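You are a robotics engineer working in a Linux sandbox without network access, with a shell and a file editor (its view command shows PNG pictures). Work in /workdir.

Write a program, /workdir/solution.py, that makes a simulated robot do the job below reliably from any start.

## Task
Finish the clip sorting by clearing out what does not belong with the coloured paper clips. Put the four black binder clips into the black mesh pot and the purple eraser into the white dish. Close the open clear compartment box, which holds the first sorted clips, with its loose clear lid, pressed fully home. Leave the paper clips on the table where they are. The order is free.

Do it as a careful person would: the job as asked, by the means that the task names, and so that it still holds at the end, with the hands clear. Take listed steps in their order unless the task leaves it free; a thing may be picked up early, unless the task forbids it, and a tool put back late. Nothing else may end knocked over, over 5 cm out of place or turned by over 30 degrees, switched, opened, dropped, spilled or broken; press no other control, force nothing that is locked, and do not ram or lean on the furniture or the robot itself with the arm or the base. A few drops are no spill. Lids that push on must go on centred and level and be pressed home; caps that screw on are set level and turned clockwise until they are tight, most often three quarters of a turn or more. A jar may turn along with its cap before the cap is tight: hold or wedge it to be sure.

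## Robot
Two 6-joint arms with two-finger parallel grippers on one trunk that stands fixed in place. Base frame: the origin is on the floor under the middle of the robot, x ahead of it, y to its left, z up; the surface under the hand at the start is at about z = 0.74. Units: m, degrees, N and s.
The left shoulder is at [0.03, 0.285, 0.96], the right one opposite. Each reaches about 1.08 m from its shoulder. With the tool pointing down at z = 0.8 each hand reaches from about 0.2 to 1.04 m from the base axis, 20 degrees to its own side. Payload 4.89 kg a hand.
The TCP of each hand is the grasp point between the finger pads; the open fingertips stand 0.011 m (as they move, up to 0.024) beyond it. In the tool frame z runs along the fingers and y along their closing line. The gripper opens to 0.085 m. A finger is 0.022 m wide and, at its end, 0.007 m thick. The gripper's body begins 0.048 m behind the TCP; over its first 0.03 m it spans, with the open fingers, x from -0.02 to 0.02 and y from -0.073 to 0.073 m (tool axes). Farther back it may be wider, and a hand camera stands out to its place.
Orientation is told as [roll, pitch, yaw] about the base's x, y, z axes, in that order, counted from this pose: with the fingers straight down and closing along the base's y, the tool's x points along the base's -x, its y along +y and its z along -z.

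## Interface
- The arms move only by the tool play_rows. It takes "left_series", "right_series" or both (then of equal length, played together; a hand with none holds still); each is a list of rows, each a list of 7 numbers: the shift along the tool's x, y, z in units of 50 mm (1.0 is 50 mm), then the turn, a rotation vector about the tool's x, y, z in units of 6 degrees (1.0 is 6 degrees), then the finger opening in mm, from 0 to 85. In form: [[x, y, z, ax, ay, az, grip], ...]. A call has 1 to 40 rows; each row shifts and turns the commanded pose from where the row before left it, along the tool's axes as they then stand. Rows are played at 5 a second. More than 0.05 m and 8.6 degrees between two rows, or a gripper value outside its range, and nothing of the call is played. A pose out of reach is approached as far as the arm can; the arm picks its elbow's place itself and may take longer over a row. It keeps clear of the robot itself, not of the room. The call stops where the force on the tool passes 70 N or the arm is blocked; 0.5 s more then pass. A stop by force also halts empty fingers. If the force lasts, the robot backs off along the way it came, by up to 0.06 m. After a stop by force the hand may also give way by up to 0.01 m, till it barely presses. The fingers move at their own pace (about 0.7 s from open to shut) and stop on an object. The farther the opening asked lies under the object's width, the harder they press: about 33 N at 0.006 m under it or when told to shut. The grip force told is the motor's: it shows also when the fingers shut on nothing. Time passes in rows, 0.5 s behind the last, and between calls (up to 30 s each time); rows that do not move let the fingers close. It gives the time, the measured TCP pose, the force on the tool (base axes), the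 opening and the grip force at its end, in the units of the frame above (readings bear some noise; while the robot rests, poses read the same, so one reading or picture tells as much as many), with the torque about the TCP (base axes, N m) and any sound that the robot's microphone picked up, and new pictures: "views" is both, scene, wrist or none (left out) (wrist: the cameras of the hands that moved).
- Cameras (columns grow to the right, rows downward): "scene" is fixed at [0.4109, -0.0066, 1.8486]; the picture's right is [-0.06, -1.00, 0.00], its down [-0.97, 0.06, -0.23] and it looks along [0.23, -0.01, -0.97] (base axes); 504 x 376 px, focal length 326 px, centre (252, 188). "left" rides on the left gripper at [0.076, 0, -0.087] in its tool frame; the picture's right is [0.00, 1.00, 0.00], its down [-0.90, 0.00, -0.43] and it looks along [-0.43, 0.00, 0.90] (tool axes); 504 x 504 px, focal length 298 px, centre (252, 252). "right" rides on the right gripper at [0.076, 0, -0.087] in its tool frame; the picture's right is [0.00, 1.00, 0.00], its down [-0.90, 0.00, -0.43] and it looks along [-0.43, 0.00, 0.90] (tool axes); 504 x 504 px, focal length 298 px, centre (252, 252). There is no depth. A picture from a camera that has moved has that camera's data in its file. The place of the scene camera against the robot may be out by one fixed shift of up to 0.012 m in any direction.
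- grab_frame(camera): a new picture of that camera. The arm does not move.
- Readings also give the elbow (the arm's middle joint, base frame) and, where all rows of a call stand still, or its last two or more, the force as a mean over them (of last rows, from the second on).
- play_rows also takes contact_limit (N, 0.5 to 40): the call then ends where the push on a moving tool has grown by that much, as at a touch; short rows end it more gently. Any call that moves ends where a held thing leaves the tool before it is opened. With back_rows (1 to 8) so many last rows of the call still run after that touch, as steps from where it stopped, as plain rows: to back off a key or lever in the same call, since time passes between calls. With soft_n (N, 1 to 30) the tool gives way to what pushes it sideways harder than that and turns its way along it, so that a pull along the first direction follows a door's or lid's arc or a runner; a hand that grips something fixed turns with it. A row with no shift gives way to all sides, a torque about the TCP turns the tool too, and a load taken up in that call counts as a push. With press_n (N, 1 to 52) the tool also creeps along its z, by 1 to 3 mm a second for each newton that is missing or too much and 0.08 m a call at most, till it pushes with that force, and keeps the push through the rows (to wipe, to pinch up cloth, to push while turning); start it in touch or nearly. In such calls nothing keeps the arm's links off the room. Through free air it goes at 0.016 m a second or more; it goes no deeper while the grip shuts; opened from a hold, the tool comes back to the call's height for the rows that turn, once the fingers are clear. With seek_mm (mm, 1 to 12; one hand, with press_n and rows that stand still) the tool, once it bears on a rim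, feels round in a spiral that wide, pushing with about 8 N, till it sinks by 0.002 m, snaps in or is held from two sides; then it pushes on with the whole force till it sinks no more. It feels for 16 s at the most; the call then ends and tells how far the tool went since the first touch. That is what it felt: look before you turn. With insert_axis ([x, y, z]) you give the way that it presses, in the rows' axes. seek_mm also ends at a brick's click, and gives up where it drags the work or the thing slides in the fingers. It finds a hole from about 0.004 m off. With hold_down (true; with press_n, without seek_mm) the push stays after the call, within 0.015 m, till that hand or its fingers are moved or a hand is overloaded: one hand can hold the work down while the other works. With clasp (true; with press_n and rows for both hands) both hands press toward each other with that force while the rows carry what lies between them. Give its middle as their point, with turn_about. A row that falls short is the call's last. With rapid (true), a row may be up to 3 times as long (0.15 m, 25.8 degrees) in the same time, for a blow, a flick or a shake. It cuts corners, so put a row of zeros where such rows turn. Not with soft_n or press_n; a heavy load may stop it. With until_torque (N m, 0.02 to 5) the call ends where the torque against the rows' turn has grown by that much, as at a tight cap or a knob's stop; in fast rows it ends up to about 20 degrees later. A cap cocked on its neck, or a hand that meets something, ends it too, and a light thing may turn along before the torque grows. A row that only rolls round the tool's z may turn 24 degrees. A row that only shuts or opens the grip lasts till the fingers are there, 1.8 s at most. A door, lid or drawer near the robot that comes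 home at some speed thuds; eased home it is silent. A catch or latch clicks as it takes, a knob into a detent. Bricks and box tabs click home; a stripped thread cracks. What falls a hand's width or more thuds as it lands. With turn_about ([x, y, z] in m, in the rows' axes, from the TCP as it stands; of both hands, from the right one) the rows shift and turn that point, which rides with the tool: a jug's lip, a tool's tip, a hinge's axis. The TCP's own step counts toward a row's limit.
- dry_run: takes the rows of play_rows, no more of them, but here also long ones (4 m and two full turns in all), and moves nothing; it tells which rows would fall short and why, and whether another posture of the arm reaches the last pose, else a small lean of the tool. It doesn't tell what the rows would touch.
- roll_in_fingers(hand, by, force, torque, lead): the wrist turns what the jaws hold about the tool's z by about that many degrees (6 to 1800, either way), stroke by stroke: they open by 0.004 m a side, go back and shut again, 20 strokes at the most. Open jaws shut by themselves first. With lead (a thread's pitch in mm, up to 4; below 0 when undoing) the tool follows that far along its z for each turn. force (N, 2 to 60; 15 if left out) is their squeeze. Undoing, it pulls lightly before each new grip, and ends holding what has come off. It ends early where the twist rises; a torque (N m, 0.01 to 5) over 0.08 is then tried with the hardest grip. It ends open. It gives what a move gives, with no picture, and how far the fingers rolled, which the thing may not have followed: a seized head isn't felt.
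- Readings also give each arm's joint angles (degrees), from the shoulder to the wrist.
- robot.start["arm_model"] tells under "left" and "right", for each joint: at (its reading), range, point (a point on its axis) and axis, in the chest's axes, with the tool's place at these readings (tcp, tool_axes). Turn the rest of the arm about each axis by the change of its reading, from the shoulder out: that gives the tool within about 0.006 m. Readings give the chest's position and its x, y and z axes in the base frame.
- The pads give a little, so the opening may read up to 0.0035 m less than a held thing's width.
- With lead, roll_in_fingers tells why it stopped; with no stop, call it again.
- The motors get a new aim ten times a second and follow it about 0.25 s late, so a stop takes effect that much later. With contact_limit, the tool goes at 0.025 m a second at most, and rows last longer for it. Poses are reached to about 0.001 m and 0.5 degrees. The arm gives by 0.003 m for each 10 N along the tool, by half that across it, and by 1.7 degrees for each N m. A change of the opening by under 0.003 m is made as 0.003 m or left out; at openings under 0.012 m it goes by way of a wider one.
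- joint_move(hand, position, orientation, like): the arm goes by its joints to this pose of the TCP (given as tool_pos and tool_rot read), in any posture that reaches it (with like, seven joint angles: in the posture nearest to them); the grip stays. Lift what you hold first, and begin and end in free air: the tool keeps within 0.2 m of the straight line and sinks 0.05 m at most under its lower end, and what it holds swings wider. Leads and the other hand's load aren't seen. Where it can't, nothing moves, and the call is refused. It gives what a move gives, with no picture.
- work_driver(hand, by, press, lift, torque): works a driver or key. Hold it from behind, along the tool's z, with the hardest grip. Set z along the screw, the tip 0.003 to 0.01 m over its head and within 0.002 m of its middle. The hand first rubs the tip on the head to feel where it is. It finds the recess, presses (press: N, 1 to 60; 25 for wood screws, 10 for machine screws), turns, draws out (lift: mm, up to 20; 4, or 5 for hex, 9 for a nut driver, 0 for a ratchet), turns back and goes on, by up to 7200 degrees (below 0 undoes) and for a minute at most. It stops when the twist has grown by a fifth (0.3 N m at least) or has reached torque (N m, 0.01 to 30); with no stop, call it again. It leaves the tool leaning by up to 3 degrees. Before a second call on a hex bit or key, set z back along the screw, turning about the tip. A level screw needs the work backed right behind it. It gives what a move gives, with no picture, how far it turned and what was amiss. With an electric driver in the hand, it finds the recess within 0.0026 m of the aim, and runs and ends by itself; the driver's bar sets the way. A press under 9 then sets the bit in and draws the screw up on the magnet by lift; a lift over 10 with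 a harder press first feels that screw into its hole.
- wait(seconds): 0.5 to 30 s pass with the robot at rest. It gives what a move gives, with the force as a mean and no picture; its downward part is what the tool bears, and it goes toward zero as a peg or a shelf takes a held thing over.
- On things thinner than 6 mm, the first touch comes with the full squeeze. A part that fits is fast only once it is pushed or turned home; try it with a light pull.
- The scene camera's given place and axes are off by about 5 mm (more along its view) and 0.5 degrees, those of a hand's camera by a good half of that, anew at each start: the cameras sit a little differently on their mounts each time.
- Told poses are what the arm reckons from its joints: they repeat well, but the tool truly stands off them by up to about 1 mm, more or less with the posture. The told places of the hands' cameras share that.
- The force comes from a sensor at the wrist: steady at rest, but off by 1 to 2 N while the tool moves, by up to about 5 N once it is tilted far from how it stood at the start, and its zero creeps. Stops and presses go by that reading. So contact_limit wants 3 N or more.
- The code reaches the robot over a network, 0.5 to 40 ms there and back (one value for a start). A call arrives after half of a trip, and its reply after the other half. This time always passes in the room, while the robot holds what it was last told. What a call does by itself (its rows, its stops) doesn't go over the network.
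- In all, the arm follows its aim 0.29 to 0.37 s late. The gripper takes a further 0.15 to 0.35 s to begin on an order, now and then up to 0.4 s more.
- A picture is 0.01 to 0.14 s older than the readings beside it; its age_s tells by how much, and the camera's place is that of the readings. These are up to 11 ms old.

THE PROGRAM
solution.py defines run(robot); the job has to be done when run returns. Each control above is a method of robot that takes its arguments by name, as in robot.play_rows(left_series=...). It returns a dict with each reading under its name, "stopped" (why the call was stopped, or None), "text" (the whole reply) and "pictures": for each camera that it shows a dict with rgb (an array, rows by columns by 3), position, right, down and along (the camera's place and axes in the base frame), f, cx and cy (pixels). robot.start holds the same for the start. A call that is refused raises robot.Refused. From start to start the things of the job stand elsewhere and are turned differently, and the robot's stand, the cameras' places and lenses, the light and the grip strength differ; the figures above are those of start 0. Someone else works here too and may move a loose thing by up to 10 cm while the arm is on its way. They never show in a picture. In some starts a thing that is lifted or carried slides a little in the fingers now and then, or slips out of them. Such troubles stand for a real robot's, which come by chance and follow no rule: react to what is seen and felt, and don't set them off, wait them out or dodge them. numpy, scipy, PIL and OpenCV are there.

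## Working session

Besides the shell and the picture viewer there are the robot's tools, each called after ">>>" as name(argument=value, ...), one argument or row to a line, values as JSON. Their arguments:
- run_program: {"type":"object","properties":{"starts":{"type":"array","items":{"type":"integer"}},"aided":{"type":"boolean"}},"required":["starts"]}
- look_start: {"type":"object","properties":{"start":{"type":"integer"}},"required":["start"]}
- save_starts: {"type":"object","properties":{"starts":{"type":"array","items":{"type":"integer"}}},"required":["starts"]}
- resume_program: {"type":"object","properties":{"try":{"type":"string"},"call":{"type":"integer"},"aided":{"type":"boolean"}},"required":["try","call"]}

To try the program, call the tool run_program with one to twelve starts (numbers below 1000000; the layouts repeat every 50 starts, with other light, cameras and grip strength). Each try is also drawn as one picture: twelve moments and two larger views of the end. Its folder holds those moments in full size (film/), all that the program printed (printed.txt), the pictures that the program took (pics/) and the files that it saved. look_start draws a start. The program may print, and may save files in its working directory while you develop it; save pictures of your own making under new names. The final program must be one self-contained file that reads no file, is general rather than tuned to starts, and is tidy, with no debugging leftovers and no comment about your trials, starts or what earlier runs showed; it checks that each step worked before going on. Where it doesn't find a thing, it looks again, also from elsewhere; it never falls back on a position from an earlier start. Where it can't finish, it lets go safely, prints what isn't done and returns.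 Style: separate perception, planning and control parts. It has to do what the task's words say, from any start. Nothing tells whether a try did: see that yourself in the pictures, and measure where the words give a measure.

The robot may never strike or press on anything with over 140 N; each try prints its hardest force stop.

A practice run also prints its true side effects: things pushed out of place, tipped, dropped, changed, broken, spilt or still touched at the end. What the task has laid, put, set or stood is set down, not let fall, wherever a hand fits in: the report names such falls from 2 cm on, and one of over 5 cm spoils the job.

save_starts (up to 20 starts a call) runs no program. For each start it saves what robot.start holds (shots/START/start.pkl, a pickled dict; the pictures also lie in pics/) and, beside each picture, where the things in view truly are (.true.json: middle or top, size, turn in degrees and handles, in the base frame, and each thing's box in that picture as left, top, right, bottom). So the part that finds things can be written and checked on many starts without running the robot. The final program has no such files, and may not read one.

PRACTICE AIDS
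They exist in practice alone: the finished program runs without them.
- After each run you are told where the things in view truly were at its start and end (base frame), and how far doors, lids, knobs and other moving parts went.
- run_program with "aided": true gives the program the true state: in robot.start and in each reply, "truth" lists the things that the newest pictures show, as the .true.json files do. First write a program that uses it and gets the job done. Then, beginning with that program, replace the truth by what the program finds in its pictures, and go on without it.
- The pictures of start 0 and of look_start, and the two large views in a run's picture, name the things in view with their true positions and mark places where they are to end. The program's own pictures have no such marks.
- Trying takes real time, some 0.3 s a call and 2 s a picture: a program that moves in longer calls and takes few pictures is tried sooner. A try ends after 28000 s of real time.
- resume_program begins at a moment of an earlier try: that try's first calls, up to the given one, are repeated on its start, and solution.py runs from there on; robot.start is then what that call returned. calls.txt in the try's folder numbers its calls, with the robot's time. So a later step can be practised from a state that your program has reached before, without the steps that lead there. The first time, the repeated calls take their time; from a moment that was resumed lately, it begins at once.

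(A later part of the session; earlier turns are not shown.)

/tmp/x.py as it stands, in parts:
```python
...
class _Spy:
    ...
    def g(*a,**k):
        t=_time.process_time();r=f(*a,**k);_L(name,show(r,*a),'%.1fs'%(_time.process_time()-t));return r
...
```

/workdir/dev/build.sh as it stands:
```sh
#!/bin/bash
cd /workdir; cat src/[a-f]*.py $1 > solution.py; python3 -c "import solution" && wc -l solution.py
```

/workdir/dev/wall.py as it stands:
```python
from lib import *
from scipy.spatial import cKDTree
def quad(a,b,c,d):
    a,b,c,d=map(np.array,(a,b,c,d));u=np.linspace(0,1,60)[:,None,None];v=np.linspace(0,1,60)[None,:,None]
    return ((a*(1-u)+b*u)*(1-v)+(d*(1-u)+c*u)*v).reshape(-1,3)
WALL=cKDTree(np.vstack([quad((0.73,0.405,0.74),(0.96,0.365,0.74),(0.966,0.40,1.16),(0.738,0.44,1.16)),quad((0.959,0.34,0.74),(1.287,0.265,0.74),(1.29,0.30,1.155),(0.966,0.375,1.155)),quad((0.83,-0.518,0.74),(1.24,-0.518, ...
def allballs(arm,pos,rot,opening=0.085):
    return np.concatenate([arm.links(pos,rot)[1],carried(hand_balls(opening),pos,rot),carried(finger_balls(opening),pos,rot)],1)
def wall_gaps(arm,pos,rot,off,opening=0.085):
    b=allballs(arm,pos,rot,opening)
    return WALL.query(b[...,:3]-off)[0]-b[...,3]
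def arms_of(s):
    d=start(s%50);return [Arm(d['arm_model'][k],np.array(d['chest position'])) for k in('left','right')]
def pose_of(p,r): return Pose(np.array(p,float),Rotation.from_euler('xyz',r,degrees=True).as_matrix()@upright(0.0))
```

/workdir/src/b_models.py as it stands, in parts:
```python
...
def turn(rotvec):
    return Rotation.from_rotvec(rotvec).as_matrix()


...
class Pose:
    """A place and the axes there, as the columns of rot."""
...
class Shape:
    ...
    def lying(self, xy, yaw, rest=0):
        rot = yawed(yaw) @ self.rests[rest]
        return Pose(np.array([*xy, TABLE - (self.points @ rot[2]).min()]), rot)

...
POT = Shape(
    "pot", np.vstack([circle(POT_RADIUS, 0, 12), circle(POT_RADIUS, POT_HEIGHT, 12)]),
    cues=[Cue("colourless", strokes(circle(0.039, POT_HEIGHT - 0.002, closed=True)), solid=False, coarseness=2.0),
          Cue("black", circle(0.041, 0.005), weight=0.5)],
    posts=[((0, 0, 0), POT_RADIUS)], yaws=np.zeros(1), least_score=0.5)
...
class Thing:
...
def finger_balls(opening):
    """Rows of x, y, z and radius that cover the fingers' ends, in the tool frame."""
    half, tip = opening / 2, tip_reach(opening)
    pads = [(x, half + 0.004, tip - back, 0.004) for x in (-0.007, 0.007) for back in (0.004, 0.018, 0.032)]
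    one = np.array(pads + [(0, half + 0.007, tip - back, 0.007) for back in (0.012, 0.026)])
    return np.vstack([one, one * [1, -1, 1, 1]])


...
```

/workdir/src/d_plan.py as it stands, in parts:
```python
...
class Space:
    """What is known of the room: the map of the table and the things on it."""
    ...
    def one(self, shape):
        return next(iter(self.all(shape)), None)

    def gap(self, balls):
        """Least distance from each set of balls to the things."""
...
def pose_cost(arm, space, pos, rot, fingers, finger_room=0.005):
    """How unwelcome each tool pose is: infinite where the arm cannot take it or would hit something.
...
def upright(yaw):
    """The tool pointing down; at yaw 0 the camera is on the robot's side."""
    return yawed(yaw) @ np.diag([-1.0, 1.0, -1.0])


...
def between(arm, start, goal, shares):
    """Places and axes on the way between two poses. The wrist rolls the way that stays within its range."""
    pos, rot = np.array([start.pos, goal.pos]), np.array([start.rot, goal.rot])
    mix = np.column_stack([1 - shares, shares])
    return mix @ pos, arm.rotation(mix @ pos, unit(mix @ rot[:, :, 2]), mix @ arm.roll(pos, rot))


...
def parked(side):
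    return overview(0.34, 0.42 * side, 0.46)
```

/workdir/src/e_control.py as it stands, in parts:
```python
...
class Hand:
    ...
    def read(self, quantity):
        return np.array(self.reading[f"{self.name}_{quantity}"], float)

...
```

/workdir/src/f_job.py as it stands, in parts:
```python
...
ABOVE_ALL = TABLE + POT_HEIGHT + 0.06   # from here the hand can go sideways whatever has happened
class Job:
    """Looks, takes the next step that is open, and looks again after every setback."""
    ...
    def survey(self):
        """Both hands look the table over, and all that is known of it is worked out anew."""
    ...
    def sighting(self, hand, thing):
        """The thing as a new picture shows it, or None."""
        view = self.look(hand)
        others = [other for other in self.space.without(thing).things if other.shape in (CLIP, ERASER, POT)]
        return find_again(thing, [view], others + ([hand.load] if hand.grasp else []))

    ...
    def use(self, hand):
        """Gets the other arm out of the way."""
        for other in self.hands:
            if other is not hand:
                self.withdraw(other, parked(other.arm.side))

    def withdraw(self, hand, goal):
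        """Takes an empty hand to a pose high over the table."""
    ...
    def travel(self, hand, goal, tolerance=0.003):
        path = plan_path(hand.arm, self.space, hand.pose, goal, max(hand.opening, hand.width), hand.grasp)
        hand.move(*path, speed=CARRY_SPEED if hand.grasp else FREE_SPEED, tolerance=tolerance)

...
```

```bash
cd /workdir && grep -n "" runs/029_start156/log.txt | sed -n 44,135p | cut -c1-230
```

```text
44:eraser_lies_in False 0.0s
45:search eraser [([0.79, 0.19], 0.99), ([0.78, 0.2], 0.74)] 2.9s
46:search lid [([0.39, -0.11], 0.9)] 3.8s
47:search binder clip [([0.56, -0.03], 0.91), ([0.74, -0.15], 0.91), ([0.67, 0.16], 0.9), ([0.64, -0.07], 0.89)] 12.0s
48:STOCK 25s 
49:    pot 0.89 [0.5792, -0.1793, 0.74] [0.0, 0.0, 0.0] 
50:    dish 0.99 [0.919, -0.1911, 0.74] [0.0, 0.0, 0.0] 
51:    box 0.86 [0.3404, 0.0495, 0.74] [89.9, 0.0, 0.0] 
52:    eraser 0.99 [0.7917, 0.1878, 0.746] [-38.0, 0.0, 0.0] 
53:    lid 0.90 [0.3901, -0.1099, 0.74] [90.1, 0.0, 0.0] 
54:    binder clip 0.91 [0.5647, -0.0308, 0.7469] [124.8, 8.0, 0.0] 
55:    binder clip 0.91 [0.7412, -0.1504, 0.7469] [-158.1, 8.0, 0.0] 
56:    binder clip 0.90 [0.6688, 0.1599, 0.7469] [-147.9, 8.0, 0.0] 
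57:    binder clip 0.89 [0.6365, -0.0679, 0.7469] [30.7, 8.0, 0.0] 
58:    alike [] in dish False out 4
59:plan_pick lid 0.90 [0.3901, -0.1099, 0.74] [90.1, 0.0, 0.0] -> side 1.0 w0.059 c0.0/0.0 axis[ 0.  0. -1.] relay None slide None 0.0s
60:plan_path [[0.4, -0.24, 1.08], [0.39, -0.27, 1.2], [0.34, -0.42, 1.2]] 0.3s
61:  #39 t100.3 r rows20  [0.3404, -0.4198, 1.1992] [-0.2, -0.1, 0.1] w0.0853 F[-0.1, 0.8, 0.0] M[-0.11, 0.01, 0.0]  
62:plan_path [[0.39, -0.11, 0.81]] 0.3s
63:  #40 t106.4 l rows26  [0.3901, -0.1104, 0.8046] [-0.2, 0.1, 89.9] w0.0853 F[-0.1, 0.1, -0.1] M[-0.03, -0.01, 0.0]  
64:  #41 pic left
65:      truth pen pot [0.58, -0.18, 0.789] 142.0 0
66:      truth box lid [0.39, -0.11, 0.743] -90.0 0
67:find_again lid 0.93 [0.3908, -0.1107, 0.74] [90.0, 0.0, 0.0] moved [ 0.8 -0.8  0. ] 0.0s
68:  #42 t107.7 l rows3  [0.391, -0.111, 0.7854] [-0.2, 0.0, 89.9] w0.0751 F[0.3, 0.2, 0.2] M[-0.03, 0.04, 0.0]  
69:  #43 t111.7 l rows18 {'contact_limit': 4.0} [0.3913, -0.1111, 0.755] [-0.1, 0.1, 89.9] w0.0751 F[0.0, 0.2, 1.3] M[-0.01, 0.03, -0.01] stopped in row 17 (left hand): the force on the tool changed by as much as was asked; the  
70:  #44 t112.6 l rows1  [0.3913, -0.111, 0.76] [-0.2, 0.1, 89.9] w0.0751 F[0.1, 0.3, -0.3] M[-0.04, 0.03, -0.01]  
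71:  #45 t114.7 l rows2  [0.3912, -0.111, 0.76] [-0.2, 0.1, 89.9] w0.0588 F[0.2, 0.1, -0.4] M[-0.01, 0.04, -0.02]  
72:  #46 t116.5 l rows6  [0.3906, -0.1106, 0.8048] [-0.2, 0.1, 89.9] w0.0588 F[-0.4, -0.2, -0.4] M[0.03, -0.07, -0.02]  
73:  #47 pic left
74:      truth pen pot [0.58, -0.18, 0.789] 142.0 0
75:      truth box lid [0.39, -0.11, 0.788] -90.0 0
76:find_in_hand lid 0.90 [0.3912, -0.1101, 0.7838] [89.9, -0.6, -0.0] slid [-0.2 -1.   1. ] [-0.  -0.6  0.1] 0.1s
77:plan_path [[0.44, -0.01, 0.8], [0.43, 0.01, 0.81], [0.34, 0.05, 0.81]] 0.3s
78:  #48 t120.6 l rows15  [0.339, 0.0492, 0.8062] [-0.1, 0.6, 89.9] w0.0588 F[0.3, -0.1, -0.1] M[0.02, 0.04, 0.01]  
79:  #49 pic left
80:      truth compartment box [0.34, 0.053, 0.75] -90.0 0
81:      truth box lid [0.339, 0.05, 0.789] -90.0 0
82:find_in_hand lid 0.87 [0.3395, 0.0499, 0.7852] [89.7, -0.3, 0.1] slid [-0.4  0.   0. ] [ 0.  -0.2  0.1] 0.1s
83:find_again box 0.94 [0.341, 0.0495, 0.74] [90.0, 0.0, 0.0] moved [ 0.6 -0.1  0. ] 0.1s
84:  #50 t121.8 l rows2  [0.3352, 0.0529, 0.7915] [-5.6, 4.0, 90.1] w0.0588 F[-0.1, -0.1, 0.3] M[0.02, -0.02, 0.0]  
85:  #51 t125.7 l rows21 {'contact_limit': 3} [0.3352, 0.0527, 0.7818] [-5.5, 3.9, 90.1] w0.0588 F[-0.3, -0.6, 1.5] M[0.1, -0.05, 0.01] stopped in row 17 (left hand): the force on the tool changed by as much as was asked; the  
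86:  #52 t128.5 l rows11  [0.3403, 0.0489, 0.7827] [-5.6, 3.9, 90.1] w0.0588 F[-0.5, 0.2, 0.4] M[-0.02, -0.07, 0.0]  
87:  #53 t133.2 l rows20 {'contact_limit': 4.0} [0.3447, 0.0443, 0.7786] [-0.3, 0.9, 89.9] w0.0588 F[0.0, -0.3, 0.5] M[0.03, 0.0, 0.02]  
88:  #54 t134.5 l rows7 {'contact_limit': 3} [0.3448, 0.0442, 0.7784] [-0.4, 0.8, 89.9] w0.0588 F[-0.1, -0.2, 1.4] M[0.04, -0.03, 0.01] stopped in row 4 (left hand): the force on the tool changed by as much as was asked; the c 
89:  #55 t136.4 l rows6 {'press_n': 23} [0.3455, 0.0438, 0.7764] [-0.3, 0.5, 89.9] w0.0588 F[-2.6, 2.2, 22.1] M[0.31, 0.16, 0.01]  ['heard: snap']
90:  #56 t138.2 l rows2  [0.3455, 0.0437, 0.7768] [-0.2, 0.4, 89.9] w0.0749 F[-0.3, 0.2, -0.2] M[-0.04, -0.05, 0.0]  
91:  #57 t140.1 l rows6  [0.3449, 0.045, 0.8136] [-0.1, 0.8, 89.9] w0.0749 F[0.0, 0.1, -0.4] M[-0.02, 0.0, -0.02]  
92:  #58 t141.2 l rows2  [0.3459, 0.0437, 0.8213] [-0.2, 0.4, 89.9] w0.0749 F[-0.3, -0.1, -0.5] M[0.0, -0.05, -0.01]  
93:plan_pick binder clip 0.89 [0.6365, -0.0679, 0.7469] [30.7, 8.0, 0.0] -> side -1.0 w0.032 c0.0/0.0 axis[ 0.  0. -1.] relay None slide None 0.0s
94:plan_path [[0.34, 0.42, 1.2]] 0.3s
95:  #59 t146.7 l rows23  [0.3392, 0.4195, 1.1998] [0.1, 0.1, 0.2] w0.0848 F[-0.4, -0.2, -0.4] M[0.03, -0.07, -0.01]  
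96:plan_path [[0.49, -0.36, 1.08], [0.61, -0.22, 1.08], [0.64, -0.07, 0.81]] 0.3s
97:  #60 t155.6 r rows40  [0.605, -0.2268, 1.0782] [0.3, -0.1, -156.7] w0.0853 F[-0.6, -0.2, -0.4] M[0.02, -0.09, -0.04]  
98:  #61 t159.3 r rows15  [0.6371, -0.0668, 0.8092] [0.3, 0.0, -149.1] w0.0853 F[-0.2, 0.0, -0.1] M[-0.01, -0.02, 0.02]  
99:  #62 pic right
100:      truth binder clip [0.727, -0.156, 0.748] 111.0 0
101:      truth pen pot [0.641, -0.167, 0.78] 179.0 90
102:      truth binder clip [0.65, -0.06, 0.748] -60.0 0
103:      truth binder clip [0.655, 0.152, 0.748] 122.0 0
104:      truth binder clip [0.556, -0.018, 0.748] 36.0 0
105:find_again binder clip 0.88 [0.6369, -0.0667, 0.7469] [30.0, 8.0, 0.0] moved [0.5 1.2 0. ] 0.1s
106:  #63 t160.7 r rows3  [0.6377, -0.0658, 0.7908] [0.2, 0.0, -149.6] w0.0481 F[-0.6, -0.4, 0.3] M[0.05, -0.08, 0.01]  
107:  #64 t161.5 r rows1  [0.6392, -0.0652, 0.7929] [0.2, 0.0, -150.1] w0.0484 F[-0.4, -0.2, -0.2] M[0.03, -0.07, 0.01]  
108:  #65 t165.0 r rows14 {'contact_limit': 4.0} [0.6393, -0.0653, 0.7666] [0.2, 0.0, -150.1] w0.0481 F[-0.5, 0.6, 0.0] M[-0.08, -0.11, 0.01]  
109:  #66 t167.3 r rows2  [0.6393, -0.0652, 0.7667] [0.2, 0.0, -150.1] w0.032 F[-0.5, 0.0, 0.2] M[-0.01, -0.09, 0.0]  
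110:  #67 t169.1 r rows6  [0.6396, -0.0648, 0.8116] [0.2, 0.0, -150.1] w0.032 F[-0.4, -0.3, -0.2] M[0.03, -0.06, 0.0]  
111:  #68 pic right
112:      truth binder clip [0.727, -0.156, 0.748] 111.0 0
113:      truth pen pot [0.646, -0.173, 0.779] 179.0 90
114:      truth binder clip [0.65, -0.059, 0.794] -60.0 0
115:      truth binder clip [0.655, 0.152, 0.748] 122.0 0
116:      truth binder clip [0.556, -0.018, 0.748] 36.0 0
117:find_in_hand binder clip 0.96 [0.6373, -0.0654, 0.792] [30.1, 7.6, -0.0] slid [ 0.5 -0.6 -0.2] [-0.   0.4 -0.1] 0.1s
118:plan_path [[0.64, -0.06, 0.89], [0.57, -0.18, 0.89], [0.57, -0.18, 0.88]] 0.3s
119:  #69 t173.0 r rows14  [0.5727, -0.1814, 0.8845] [-0.1, -0.2, -157.8] w0.032 F[0.0, 0.1, 0.1] M[-0.04, -0.01, 0.01]  
120:  #70 pic right
121:      truth binder clip [0.727, -0.156, 0.748] 111.0 0
122:      truth pen pot [0.646, -0.173, 0.779] 179.0 90
123:      truth binder clip [0.584, -0.177, 0.864] -68.0 1
124:find_in_hand binder clip 0.93 [0.5708, -0.1814, 0.8638] [22.4, 6.9, 0.3] slid [ 0.6 -0.   1.1] [-0.   0.9  0.1] 0.1s
125:search pot [] 0.0s
126:find_again None 0.1s
127:plan_path [[0.57, -0.18, 0.98], [0.57, -0.18, 0.98], [0.57, -0.18, 1.03]] 0.3s
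128:  #71 t176.2 r rows10  [0.5723, -0.1806, 1.0343] [-0.1, -0.2, -157.8] w0.032 F[-0.2, -0.4, -0.4] M[0.07, -0.04, 0.01]  
129:  #72 pic right
130:      truth binder clip [0.583, -0.176, 1.014] -68.0 1
131:find_in_hand binder clip 0.88 [0.5698, -0.1807, 1.0136] [22.3, 6.2, 0.3] slid [-0.6 -0.1  0. ] [0.  0.7 0.1] 0.1s
132:search pot [] 0.1s
133:find_again None 0.1s
134:SETBACK the pot is not where it was
135:  #73 t178.3 r rows6  [0.5725, -0.1795, 1.0792] [-0.1, -0.2, -157.8] w0.032 F[-0.5, 0.2, -0.3] M[-0.04, -0.06, -0.02]  
```

View /workdir/runs/029_start156/film.png

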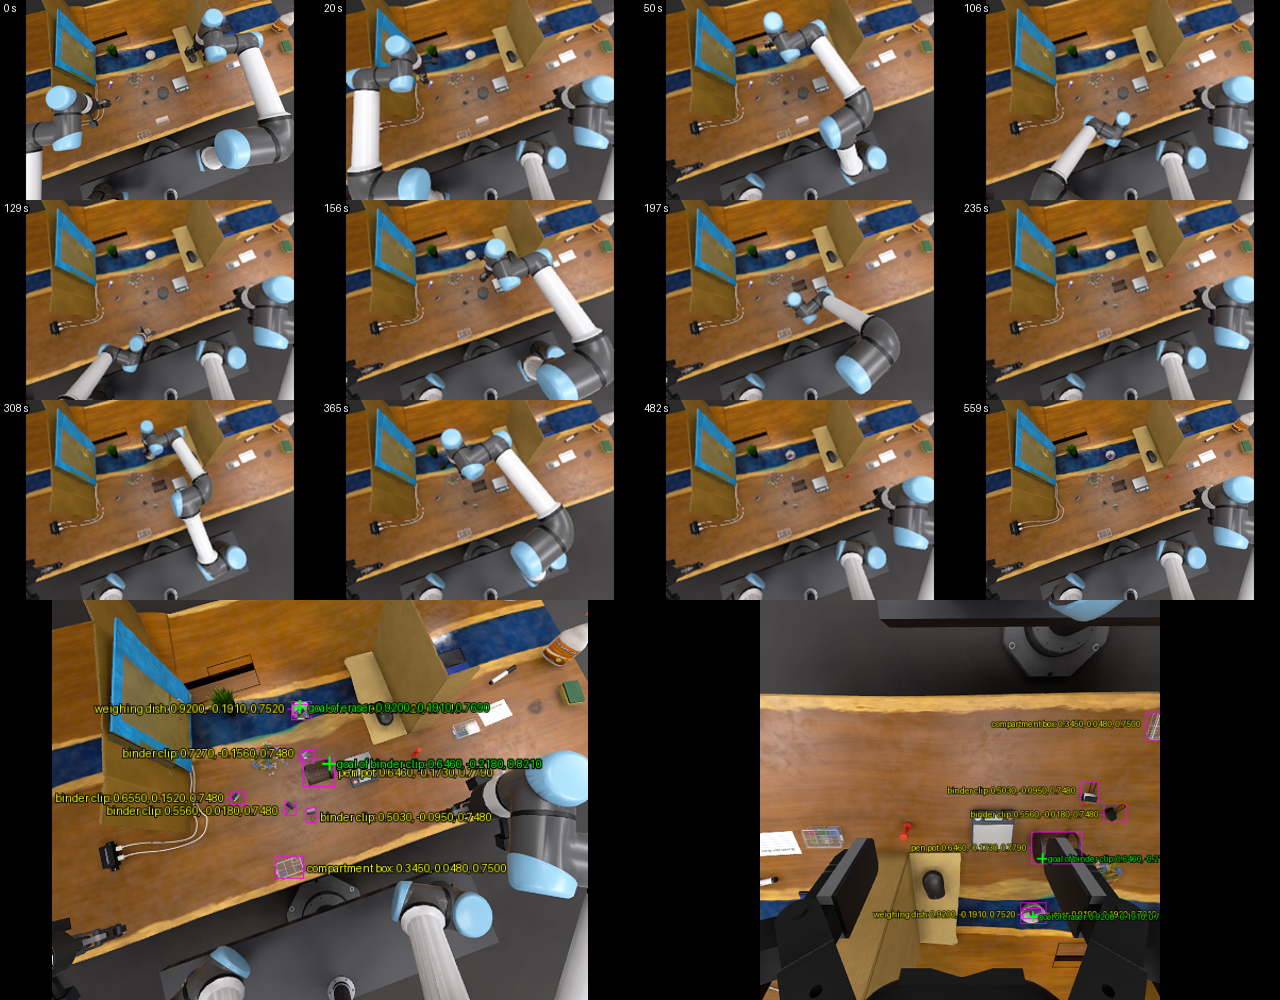

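```bash
cd /workdir && ls runs/029_start156/film runs/029_start156/pics | head -70; sed -n 55,66p runs/029_start156/calls.txt | cut -c1-250; cat runs/029_start156/printed.txt
```

```text
runs/029_start156/film:
00_0s.png
01_20s.png
02_50s.png
03_106s.png
04_129s.png
05_156s.png
06_197s.png
07_235s.png
08_308s.png
09_365s.png
10_482s.png
11_559s.png

runs/029_start156/pics:
000_left.json
000_left.png
000_right.json
000_right.png
000_scene.json
000_scene.png
006_left.json
006_left.png
008_left.json
008_left.png
011_left.json
011_left.png
013_left.json
013_left.png
015_left.json
015_left.png
018_left.json
018_left.png
021_left.json
021_left.png
023_left.json
023_left.png
029_right.json
029_right.png
032_right.json
032_right.png
034_right.json
034_right.png
036_right.json
036_right.png
039_right.json
039_right.png
041_right.json
041_right.png
044_right.json
044_right.png
046_right.json
046_right.png
051_left.json
051_left.png
058_left.json
058_left.png
061_left.json
061_left.png
078_right.json
078_right.png
085_right.json
085_right.png
087_right.json
087_right.png
090_right.json
090_right.png
103_left.json
103_left.png
106_left.json
55 136.4 s play_rows
56 138.2 s play_rows
57 140.1 s play_rows
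58 141.2 s play_rows
59 146.7 s play_rows
60 155.6 s play_rows
61 159.3 s play_rows
62 159.3 s grab_frame
63 160.7 s play_rows
64 161.5 s play_rows
65 165.0 s play_rows
66 167.3 s play_rows
Looking again, since the pot is not where it was.
Not done: binder clips not known to be in the pot: 4.
```

```bash
cd /workdir && python3 - <<'EOF'
import cv2,numpy as np
r='runs/029_start156/'
a=[cv2.imread(r+'film/'+f) for f in('04_129s.png','05_156s.png','06_197s.png')]
print(a[0].shape)
h,w=a[0].shape[:2]
a=[cv2.resize(i[int(h*.15):int(h*.75),int(w*.3):int(w*.75)],(504,504),interpolation=cv2.INTER_CUBIC) for i in a]
b=[cv2.imread(r+'pics/'+f) for f in('078_right.png','085_right.png','087_right.png')]
cv2.imwrite('view/g.png',np.vstack([np.hstack(a),np.hstack(b)]))
EOF
```

```text
(400, 640, 3)
```

View /workdir/view/g.png

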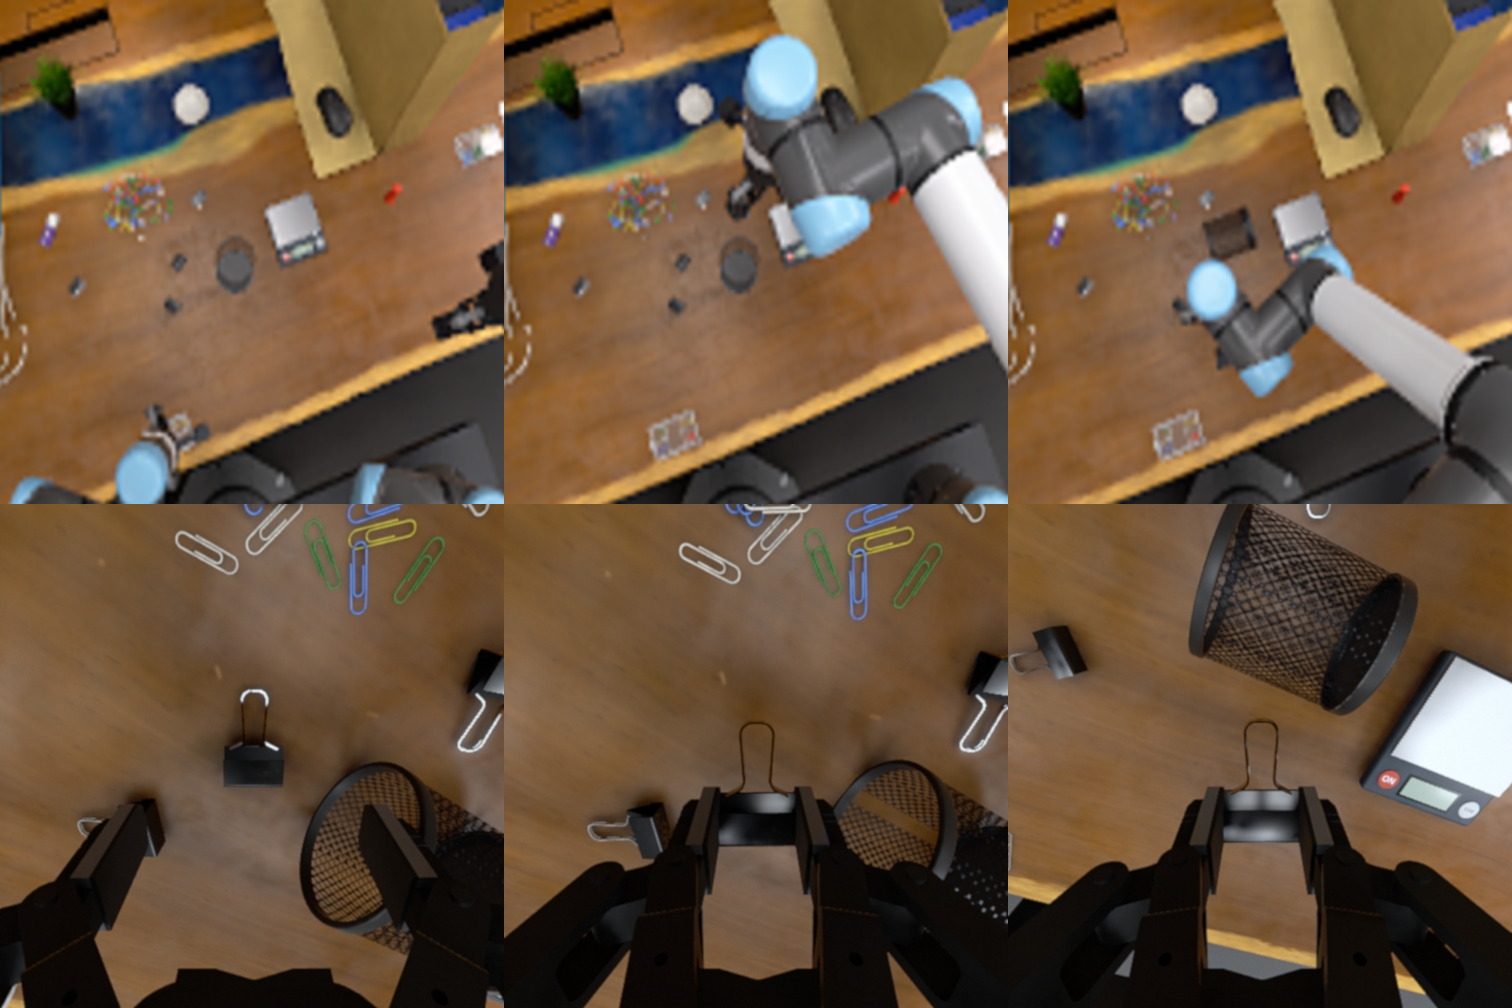

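```bash
cd /workdir && cat > dev/t38.py <<'EOF'
from looks import *
arm=arms_of(156)[1]
a=pose_of([0.605,-0.2268,1.0782],[0.3,-0.1,-156.7]);b=pose_of([0.6371,-0.0668,0.8092],[0.3,0,-149.1])
pos,rot=between(arm,a,b,np.linspace(0,1,21))
B=allballs(arm,pos,rot)
for xy in [(0.58,-0.18),(0.6,-0.17),(0.62,-0.16),(0.64,-0.16),(0.64,-0.14),(0.64,-0.18),(0.64,-0.2)]:
    sp=Space(None,[Thing(POT,POT.lying(xy,0))]);g=sp.gap(B);print(xy,g.min().round(3),g.argmin())
EOF
cd dev; python3 t38.py; cd ..
python3 - <<'EOF'
import glob,re,ast,numpy as np
for run in sorted(glob.glob('/workdir/runs/0*')):
    try: L=open(run+'/log.txt').read().split('\n')
    except: continue
    last={};call=0;lastcall={}
    for i,l in enumerate(L):
        m=re.match(r"  #(\d+)",l)
        if m: call=int(m[1])
        m=re.match(r"find_again (\D+?) (\d\.\d+) (\[.*?\]) (\[.*?\]) moved \[(.*?)\]",l)
        if m:
            d=np.array(m[5].split(),float)
            if np.linalg.norm(d)>15: print(run[-12:],call,m[1],m[2],m[3],d)
        if l.startswith('find_again None'): print(run[-12:],call,'None')
EOF
```

```text
(0.58, -0.18) 0.037 16
(0.6, -0.17) 0.017 17
(0.62, -0.16) 0.001 17
(0.64, -0.16) -0.009 18
(0.64, -0.14) -0.019 19
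(0.64, -0.18) 0.004 17
(0.64, -0.2) 0.021 16
s/010_start3 204 None
s/010_start3 206 None
s/010_start3 312 binder clip 0.67 [1.0797, 0.3407, 0.749] [108.5 -29.5   0. ]
s/010_start3 393 binder clip 0.66 [0.9479, 0.0635, 0.756] [14.9 13.2  9.1]
/011_start57 185 binder clip 0.88 [0.8434, 0.204, 0.7469] [62.  -1.8  0. ]
/011_start57 189 binder clip 0.88 [0.8636, 0.2, 0.7469] [20.3 -4.   0. ]
/011_start58 57 binder clip 0.74 [0.6618, 0.0729, 0.7469] [16.3 68.5  0. ]
/016_start58 39 None
/016_start58 41 None
/016_start58 77 None
/016_start58 79 None
/016_start58 116 None
/016_start58 118 None
/016_start58 154 None
/016_start58 156 None
/016_start58 192 None
/016_start58 194 None
/016_start58 230 None
/016_start58 232 None
/018_start60 61 binder clip 0.88 [0.7803, -0.1331, 0.7469] [  3.1 -90.4   0. ]
/021_start71 107 box 0.96 [0.6037, 0.0989, 0.74] [114.3  -0.3   0. ]
/021_start71 254 binder clip 0.93 [0.6725, 0.0193, 0.7469] [-37.9  -4.6   0. ]
/021_start75 61 binder clip 0.91 [0.6947, 0.0909, 0.7469] [35.5 51.5  0. ]
/021_start79 69 None
/021_start79 71 pot 0.76 [0.7401, -0.1556, 0.74] [ 73.  -47.7   0. ]
022_start105 531 lid 0.62 [0.4852, 0.0444, 0.74] [  3.   -5.6 -15.4]
022_start105 575 None
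022_start105 577 lid 0.82 [0.4791, 0.0461, 0.74] [ -0.4  -3.  -16.1]
022_start105 689 None
022_start105 691 lid 0.83 [0.4775, 0.0518, 0.74] [ -1.4   2.4 -15.9]
022_start105 769 None
022_start105 771 lid 0.81 [0.4772, 0.0521, 0.74] [ -0.8   2.3 -15.1]
022_start105 815 lid 0.61 [0.4853, 0.0385, 0.74] [  2.5 -10.6 -16. ]
022_start105 818 lid 0.65 [0.4817, 0.0634, 0.74] [-3.6 24.9  0. ]
022_start105 929 None
022_start105 931 lid 0.80 [0.4819, 0.046, 0.74] [ -0.1  -2.8 -15.6]
025_start117 78 binder clip 0.87 [0.4344, -0.0335, 0.7469] [-46.8 -38.6   0. ]
025_start117 80 binder clip 0.92 [0.4115, -0.0551, 0.7469] [-22.9 -21.6   0. ]
025_start118 61 binder clip 0.87 [0.6516, -0.0008, 0.7469] [-57.1  37.7   0. ]
025_start121 68 binder clip 0.88 [0.5994, -0.0231, 0.7469] [-40.5 -38.    0. ]
026_start150 59 eraser 0.90 [0.9818, 0.1667, 0.746] [60.9 24.3  0. ]
026_start177 59 eraser 0.97 [0.9645, 0.1512, 0.746] [ 94.7 -33.    0. ]
028_start125 107 binder clip 0.65 [0.8724, 0.2249, 0.7469] [ 39.2 -46.4   0. ]
028_start152 62 binder clip 0.94 [0.6777, 0.1171, 0.7469] [45.6 29.2  0. ]
029_start153 125 binder clip 0.84 [0.7511, -0.0226, 0.7469] [-59.3 -11.2   0. ]
029_start153 127 binder clip 0.89 [0.7241, -0.0294, 0.7469] [-27.1  -6.8   0. ]
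029_start156 70 None
029_start156 72 None
```

```bash
cd /workdir && cat dev/x_slide.py | head -30; grep -n "truth binder\|pic \|SETBACK" runs/029_start163/log.txt | awk '/truth/{print}' | tail -22 | cut -c1-100
cat > dev/x_look.py <<'EOF'

def _xrun(s):
    s.survey();pot=s.space.one(POT);hand=s.hands[1];s.use(hand);rng=np.random.default_rng(int(pot.xy[0]*1e4));n=0
    while n<26:
        r,a=rng.uniform(0.05,0.2),rng.uniform(0,6.28)
        rot=upright(rng.uniform(0,6.28))@turn([0,np.radians(rng.choice([0,0,0,-20,20,-35])),0])
        g=Pose(np.array([*(pot.xy+r*np.array([np.cos(a),np.sin(a)])),ABOVE_ALL]),rot)
        if pose_cost(hand.arm,s.space,g.pos[None],g.rot[None],finger_balls(0.085))[0]>1: continue
        s.travel(hand,g,tolerance=0.01);s.sighting(hand,pot);n+=1
    s.withdraw(hand,parked(-1))
Job.run=_xrun
EOF
cat dev/trace.py dev/x_look.py > /tmp/x.py; dev/build.sh /tmp/x.py
```

```text
_init=Job.__init__
def _init2(s,r):
    _init(s,r);s.setbacks[LID]=s.setbacks[CLIP]=99
Job.__init__=_init2
MOST_SEARCHES=1
SLIDE_COST=-3.0
_dc=Job.draw_clear;_n=[0]
def _dc2(s,hand,thing,plan):
    global SLIDE_COST
    _dc(s,hand,thing,plan);_n[0]+=1;_L('SLID to',_T(thing))
    if _n[0]>=2: SLIDE_COST=4.0
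Job.draw_clear=_dc2
_w0=Job.work
def _w1(s):
    _w0(s)
    if s.eraser_in_dish: s.surveys=99
    return False
Job.work=_w1
225:      truth binder clip [0.743, -0.141, 0.818] -45.0 0
233:      truth binder clip [0.741, -0.151, 0.752] -167.0 0
235:      truth binder clip [0.734, -0.159, 0.756] 94.0 11
236:      truth binder clip [0.732, -0.146, 0.765] -29.0 14
244:      truth binder clip [0.839, 0.198, 0.748] -132.0 0
252:      truth binder clip [0.84, 0.199, 0.792] -132.0 0
259:      truth binder clip [0.742, -0.152, 0.874] -157.0 31
260:      truth binder clip [0.732, -0.146, 0.765] -29.0 14
266:      truth binder clip [0.741, -0.151, 0.752] -167.0 0
268:      truth binder clip [0.734, -0.159, 0.756] 94.0 11
269:      truth binder clip [0.742, -0.153, 0.81] -157.0 31
270:      truth binder clip [0.732, -0.146, 0.765] -29.0 14
278:      truth binder clip [0.741, -0.148, 0.773] -147.0 11
279:      truth binder clip [0.732, -0.144, 0.765] -28.0 14
301:      truth binder clip [0.741, -0.15, 0.752] -167.0 0
303:      truth binder clip [0.735, -0.158, 0.756] 93.0 11
304:      truth binder clip [0.741, -0.148, 0.773] -147.0 11
305:      truth binder clip [0.732, -0.144, 0.765] -28.0 14
317:      truth binder clip [0.741, -0.15, 0.752] -167.0 0
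319:      truth binder clip [0.735, -0.158, 0.756] 93.0 11
320:      truth binder clip [0.741, -0.148, 0.773] -147.0 11
321:      truth binder clip [0.732, -0.144, 0.765] -28.0 14
1771 solution.py
```

>>> run_program(
  starts=[156,163,164,165,166,167],
  aided=true,
)

```text
start 156: the program ran to its end; ended at 274 s after 98 calls; force stops 0; side effects: none; picture: runs/030_start156/film.png
truly, at the start (base frame, m): compartment box middle [0.34, 0.053, 0.75], turned -90.0 degrees; binder clip middle [0.727, -0.156, 0.748], turned 111.0 degrees; pen pot middle [0.58, -0.18, 0.789], turned 142.0 degrees; binder clip middle [0.65, -0.06, 0.748], turned -60.0 degrees; binder clip middle [0.655, 0.152, 0.748], turned 122.0 degrees; binder clip middle [0.556, -0.018, 0.748], turned 36.0 degrees; eraser middle [0.791, 0.188, 0.746], turned -38.0 degrees; weighing dish middle [0.92, -0.192, 0.752], turned -108.0 degrees; short cardboard screen middle [0.888, -0.546, 0.935], turned -90.0 degrees; counting scale middle [0.61, -0.335, 0.751], turned -90.0 degrees; tare key middle [0.568, -0.375, 0.757], slid to -0.0 (shut 0.0, open 0.002); computer mouse middle [0.8, -0.498, 0.763], turned -82.0 degrees; pick-up magnet middle [0.6, -0.56, 0.77], turned -90.0 degrees; power key middle [0.568, -0.295, 0.757], slid to -0.0 (shut 0.0, open 0.002)
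truly, at the end (base frame, m): compartment box middle [0.34, 0.053, 0.75], turned -90.0 degrees; binder clip middle [0.727, -0.156, 0.748], turned 111.0 degrees; pen pot middle [0.58, -0.18, 0.789], turned 142.0 degrees; binder clip middle [0.65, -0.06, 0.748], turned -60.0 degrees; binder clip middle [0.655, 0.152, 0.748], turned 122.0 degrees; binder clip middle [0.556, -0.018, 0.748], turned 36.0 degrees; eraser middle [0.791, 0.188, 0.746], turned -38.0 degrees; weighing dish middle [0.92, -0.192, 0.752], turned -108.0 degrees
truly, parts that move: tare key slides from 0 (shut) to 2 (open) mm: -0 at the start, -0 to -0 on the way, -0 at the end; power key slides from 0 (shut) to 2 (open) mm: -0 at the start, -0 to -0 on the way, -0 at the end; blue-edged board turns from 4 (shut) to -50 (open) degrees: 0 at the start, 0 to 0 on the way, 0 at the end

start 163: the program ran to its end; ended at 245 s after 92 calls; force stops 0; side effects: none; picture: runs/030_start163/film.png
truly, at the start (base frame, m): compartment box middle [0.49, 0.103, 0.75], turned -90.0 degrees; binder clip middle [0.873, -0.104, 0.748], turned -165.0 degrees; pen pot middle [0.738, -0.145, 0.789], turned -27.0 degrees; binder clip middle [0.774, 0.002, 0.748], turned 109.0 degrees; binder clip middle [0.839, 0.198, 0.748], turned -132.0 degrees; binder clip middle [0.606, 0.045, 0.748], turned -32.0 degrees; eraser middle [0.834, 0.098, 0.746], turned 6.0 degrees; weighing dish middle [1.023, -0.069, 0.752], turned 2.0 degrees; paper clip middle [0.503, 0.13, 0.743], turned -90.0 degrees; paper clip middle [0.477, 0.131, 0.743], turned -90.0 degrees; box lid middle [0.54, -0.06, 0.743], turned -90.0 degrees; paper clip middle [0.503, 0.069, 0.743], turned -90.0 degrees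; paper clip middle [0.477, 0.069, 0.743], turned -90.0 degrees; power key middle [0.718, -0.245, 0.757], slid to -0.0 (shut 0.0, open 0.002); tare key middle [0.718, -0.325, 0.757], slid to -0.0 (shut 0.0, open 0.002); counting scale middle [0.76, -0.285, 0.751], turned -90.0 degrees
truly, at the end (base frame, m): compartment box middle [0.49, 0.103, 0.75], turned -90.0 degrees; binder clip middle [0.873, -0.104, 0.748], turned -165.0 degrees; pen pot middle [0.738, -0.145, 0.789], turned -27.0 degrees; binder clip middle [0.774, 0.002, 0.748], turned 109.0 degrees; binder clip middle [0.839, 0.198, 0.748], turned -132.0 degrees; binder clip middle [0.606, 0.045, 0.748], turned -32.0 degrees; eraser middle [0.834, 0.098, 0.746], turned 6.0 degrees; weighing dish middle [1.023, -0.069, 0.752], turned 2.0 degrees
truly, parts that move: power key slides from 0 (shut) to 2 (open) mm: -0 at the start, -0 to -0 on the way, -0 at the end; tare key slides from 0 (shut) to 2 (open) mm: -0 at the start, -0 to -0 on the way, -0 at the end; blue-edged board turns from 4 (shut) to -50 (open) degrees: 0 at the start, 0 to 0 on the way, 0 at the end

start 164: the program ran to its end; ended at 263 s after 97 calls; force stops 0; side effects: none; picture: runs/030_start164/film.png
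truly, at the start (base frame, m): compartment box middle [0.44, 0.153, 0.75], turned -90.0 degrees; binder clip middle [0.825, -0.087, 0.748], turned 0.0 degrees; pen pot middle [0.547, -0.17, 0.789], turned 167.0 degrees; binder clip middle [0.699, 0.022, 0.748], turned -81.0 degrees; binder clip middle [0.762, 0.248, 0.748], turned -84.0 degrees; binder clip middle [0.571, 0.076, 0.748], turned -178.0 degrees; eraser middle [0.772, 0.334, 0.746], turned -2.0 degrees; weighing dish middle [0.944, -0.117, 0.752], turned -151.0 degrees; paper clip middle [0.453, 0.181, 0.743], turned -90.0 degrees; power key middle [0.668, -0.195, 0.757], slid to -0.0 (shut 0.0, open 0.002); paper clip middle [0.427, 0.181, 0.743], turned -90.0 degrees; paper clip middle [0.453, 0.119, 0.743], turned -90.0 degrees; tare key middle [0.668, -0.275, 0.757], slid to -0.0 (shut 0.0, open 0.002); paper clip middle [0.427, 0.119, 0.743], turned -90.0 degrees; counting scale middle [0.71, -0.235, 0.751], turned -90.0 degrees; box lid middle [0.49, -0.01, 0.743], turned -90.0 degrees
truly, at the end (base frame, m): compartment box middle [0.44, 0.153, 0.75], turned -90.0 degrees; binder clip middle [0.825, -0.087, 0.748], turned 0.0 degrees; pen pot middle [0.547, -0.17, 0.789], turned 167.0 degrees; binder clip middle [0.699, 0.022, 0.748], turned -81.0 degrees; binder clip middle [0.762, 0.248, 0.748], turned -84.0 degrees; binder clip middle [0.571, 0.076, 0.748], turned -178.0 degrees; eraser middle [0.772, 0.334, 0.746], turned -2.0 degrees; weighing dish middle [0.944, -0.117, 0.752], turned -151.0 degrees
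truly, parts that move: power key slides from 0 (shut) to 2 (open) mm: -0 at the start, -0 to -0 on the way, -0 at the end; tare key slides from 0 (shut) to 2 (open) mm: -0 at the start, -0 to -0 on the way, -0 at the end; blue-edged board turns from 4 (shut) to -50 (open) degrees: 0 at the start, 0 to 0 on the way, 0 at the end

start 165: the program ran to its end; ended at 260 s after 96 calls; force stops 0; side effects: none; picture: runs/030_start165/film.png
truly, at the start (base frame, m): compartment box middle [0.49, 0.103, 0.75], turned -90.0 degrees; binder clip middle [0.891, -0.08, 0.748], turned -29.0 degrees; pen pot middle [0.613, -0.215, 0.789], turned 53.0 degrees; binder clip middle [0.769, -0.059, 0.748], turned -148.0 degrees; binder clip middle [0.808, 0.24, 0.748], turned 124.0 degrees; binder clip middle [0.717, 0.022, 0.748], turned -59.0 degrees; eraser middle [0.789, -0.125, 0.746], turned -16.0 degrees; weighing dish middle [0.927, -0.302, 0.752], turned -148.0 degrees; power key middle [0.718, -0.245, 0.757], slid to -0.0 (shut 0.0, open 0.002); tare key middle [0.718, -0.325, 0.757], slid to -0.0 (shut 0.0, open 0.002); counting scale middle [0.76, -0.285, 0.751], turned -90.0 degrees; paper clip middle [0.503, 0.13, 0.743], turned -90.0 degrees; paper clip middle [0.503, 0.069, 0.743], turned -90.0 degrees; paper clip middle [0.477, 0.069, 0.743], turned -90.0 degrees; pick-up magnet middle [0.75, -0.51, 0.77], turned -90.0 degrees; box lid middle [0.54, -0.06, 0.743], turned -90.0 degrees
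truly, at the end (base frame, m): compartment box middle [0.49, 0.103, 0.75], turned -90.0 degrees; binder clip middle [0.891, -0.08, 0.748], turned -29.0 degrees; pen pot middle [0.613, -0.215, 0.789], turned 53.0 degrees; binder clip middle [0.769, -0.059, 0.748], turned -148.0 degrees; binder clip middle [0.808, 0.24, 0.748], turned 124.0 degrees; binder clip middle [0.717, 0.022, 0.748], turned -59.0 degrees; eraser middle [0.789, -0.125, 0.746], turned -16.0 degrees; weighing dish middle [0.927, -0.302, 0.752], turned -148.0 degrees
truly, parts that move: power key slides from 0 (shut) to 2 (open) mm: -0 at the start, -0 to -0 on the way, -0 at the end; tare key slides from 0 (shut) to 2 (open) mm: -0 at the start, -0 to -0 on the way, -0 at the end

start 166: the program ran to its end; ended at 242 s after 96 calls; force stops 0; side effects: none; picture: runs/030_start166/film.png
truly, at the start (base frame, m): compartment box middle [0.44, 0.053, 0.75], turned -90.0 degrees; binder clip middle [0.809, -0.149, 0.748], turned 32.0 degrees; pen pot middle [0.498, -0.397, 0.789], turned -62.0 degrees; binder clip middle [0.727, -0.092, 0.748], turned -75.0 degrees; binder clip middle [0.802, 0.168, 0.748], turned -157.0 degrees; binder clip middle [0.584, -0.04, 0.748], turned -86.0 degrees; eraser middle [0.889, 0.178, 0.746], turned 16.0 degrees; weighing dish middle [0.993, -0.264, 0.752], turned 139.0 degrees; tare key middle [0.668, -0.375, 0.757], slid to -0.0 (shut 0.0, open 0.002); power key middle [0.668, -0.295, 0.757], slid to -0.0 (shut 0.0, open 0.002); counting scale middle [0.71, -0.335, 0.751], turned -90.0 degrees; pick-up magnet middle [0.7, -0.56, 0.77], turned -90.0 degrees; paper clip middle [0.453, 0.081, 0.743], turned -90.0 degrees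; short cardboard screen middle [0.988, -0.546, 0.935], turned -90.0 degrees; paper clip middle [0.427, 0.081, 0.743], turned -90.0 degrees; paper clip middle [0.453, 0.019, 0.743], turned -90.0 degrees
truly, at the end (base frame, m): compartment box middle [0.44, 0.053, 0.75], turned -90.0 degrees; binder clip middle [0.809, -0.149, 0.748], turned 32.0 degrees; pen pot middle [0.498, -0.397, 0.789], turned -62.0 degrees; binder clip middle [0.727, -0.092, 0.748], turned -75.0 degrees; binder clip middle [0.802, 0.168, 0.748], turned -157.0 degrees; binder clip middle [0.584, -0.04, 0.748], turned -86.0 degrees; eraser middle [0.889, 0.178, 0.746], turned 16.0 degrees; weighing dish middle [0.993, -0.264, 0.752], turned 139.0 degrees
truly, parts that move: tare key slides from 0 (shut) to 2 (open) mm: -0 at the start, -0 to -0 on the way, -0 at the end; power key slides from 0 (shut) to 2 (open) mm: -0 at the start, -0 to -0 on the way, -0 at the end; blue-edged board turns from 4 (shut) to -50 (open) degrees: 0 at the start, 0 to 0 on the way, 0 at the end

start 167: the program ran to its end; ended at 241 s after 93 calls; force stops 0; side effects: none; picture: runs/030_start167/film.png
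truly, at the start (base frame, m): compartment box middle [0.39, 0.103, 0.75], turned -90.0 degrees; binder clip middle [0.802, -0.102, 0.748], turned -88.0 degrees; pen pot middle [0.53, -0.232, 0.789], turned -103.0 degrees; binder clip middle [0.664, -0.083, 0.748], turned -94.0 degrees; binder clip middle [0.723, 0.154, 0.748], turned 153.0 degrees; binder clip middle [0.476, 0.02, 0.748], turned 20.0 degrees; eraser middle [0.739, 0.272, 0.746], turned -75.0 degrees; weighing dish middle [0.94, -0.145, 0.752], turned 54.0 degrees; tare key middle [0.618, -0.325, 0.757], slid to -0.0 (shut 0.0, open 0.002); counting scale middle [0.66, -0.285, 0.751], turned -90.0 degrees; power key middle [0.618, -0.245, 0.757], slid to -0.0 (shut 0.0, open 0.002); pick-up magnet middle [0.65, -0.51, 0.77], turned -90.0 degrees; short cardboard screen middle [0.938, -0.496, 0.935], turned -90.0 degrees; paper clip middle [0.403, 0.131, 0.743], turned -90.0 degrees; paper clip middle [0.377, 0.131, 0.743], turned -90.0 degrees; computer mouse middle [0.85, -0.448, 0.763], turned -82.0 degrees
truly, at the end (base frame, m): compartment box middle [0.39, 0.103, 0.75], turned -90.0 degrees; binder clip middle [0.802, -0.102, 0.748], turned -88.0 degrees; pen pot middle [0.53, -0.232, 0.789], turned -103.0 degrees; binder clip middle [0.664, -0.083, 0.748], turned -94.0 degrees; binder clip middle [0.723, 0.154, 0.748], turned 153.0 degrees; binder clip middle [0.476, 0.02, 0.748], turned 20.0 degrees; eraser middle [0.739, 0.272, 0.746], turned -75.0 degrees; weighing dish middle [0.94, -0.145, 0.752], turned 54.0 degrees
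truly, parts that move: tare key slides from 0 (shut) to 2 (open) mm: -0 at the start, -0 to -0 on the way, -0 at the end; power key slides from 0 (shut) to 2 (open) mm: -0 at the start, -0 to -0 on the way, -0 at the end; blue-edged board turns from 4 (shut) to -50 (open) degrees: 0 at the start, 0 to 0 on the way, 0 at the end
```

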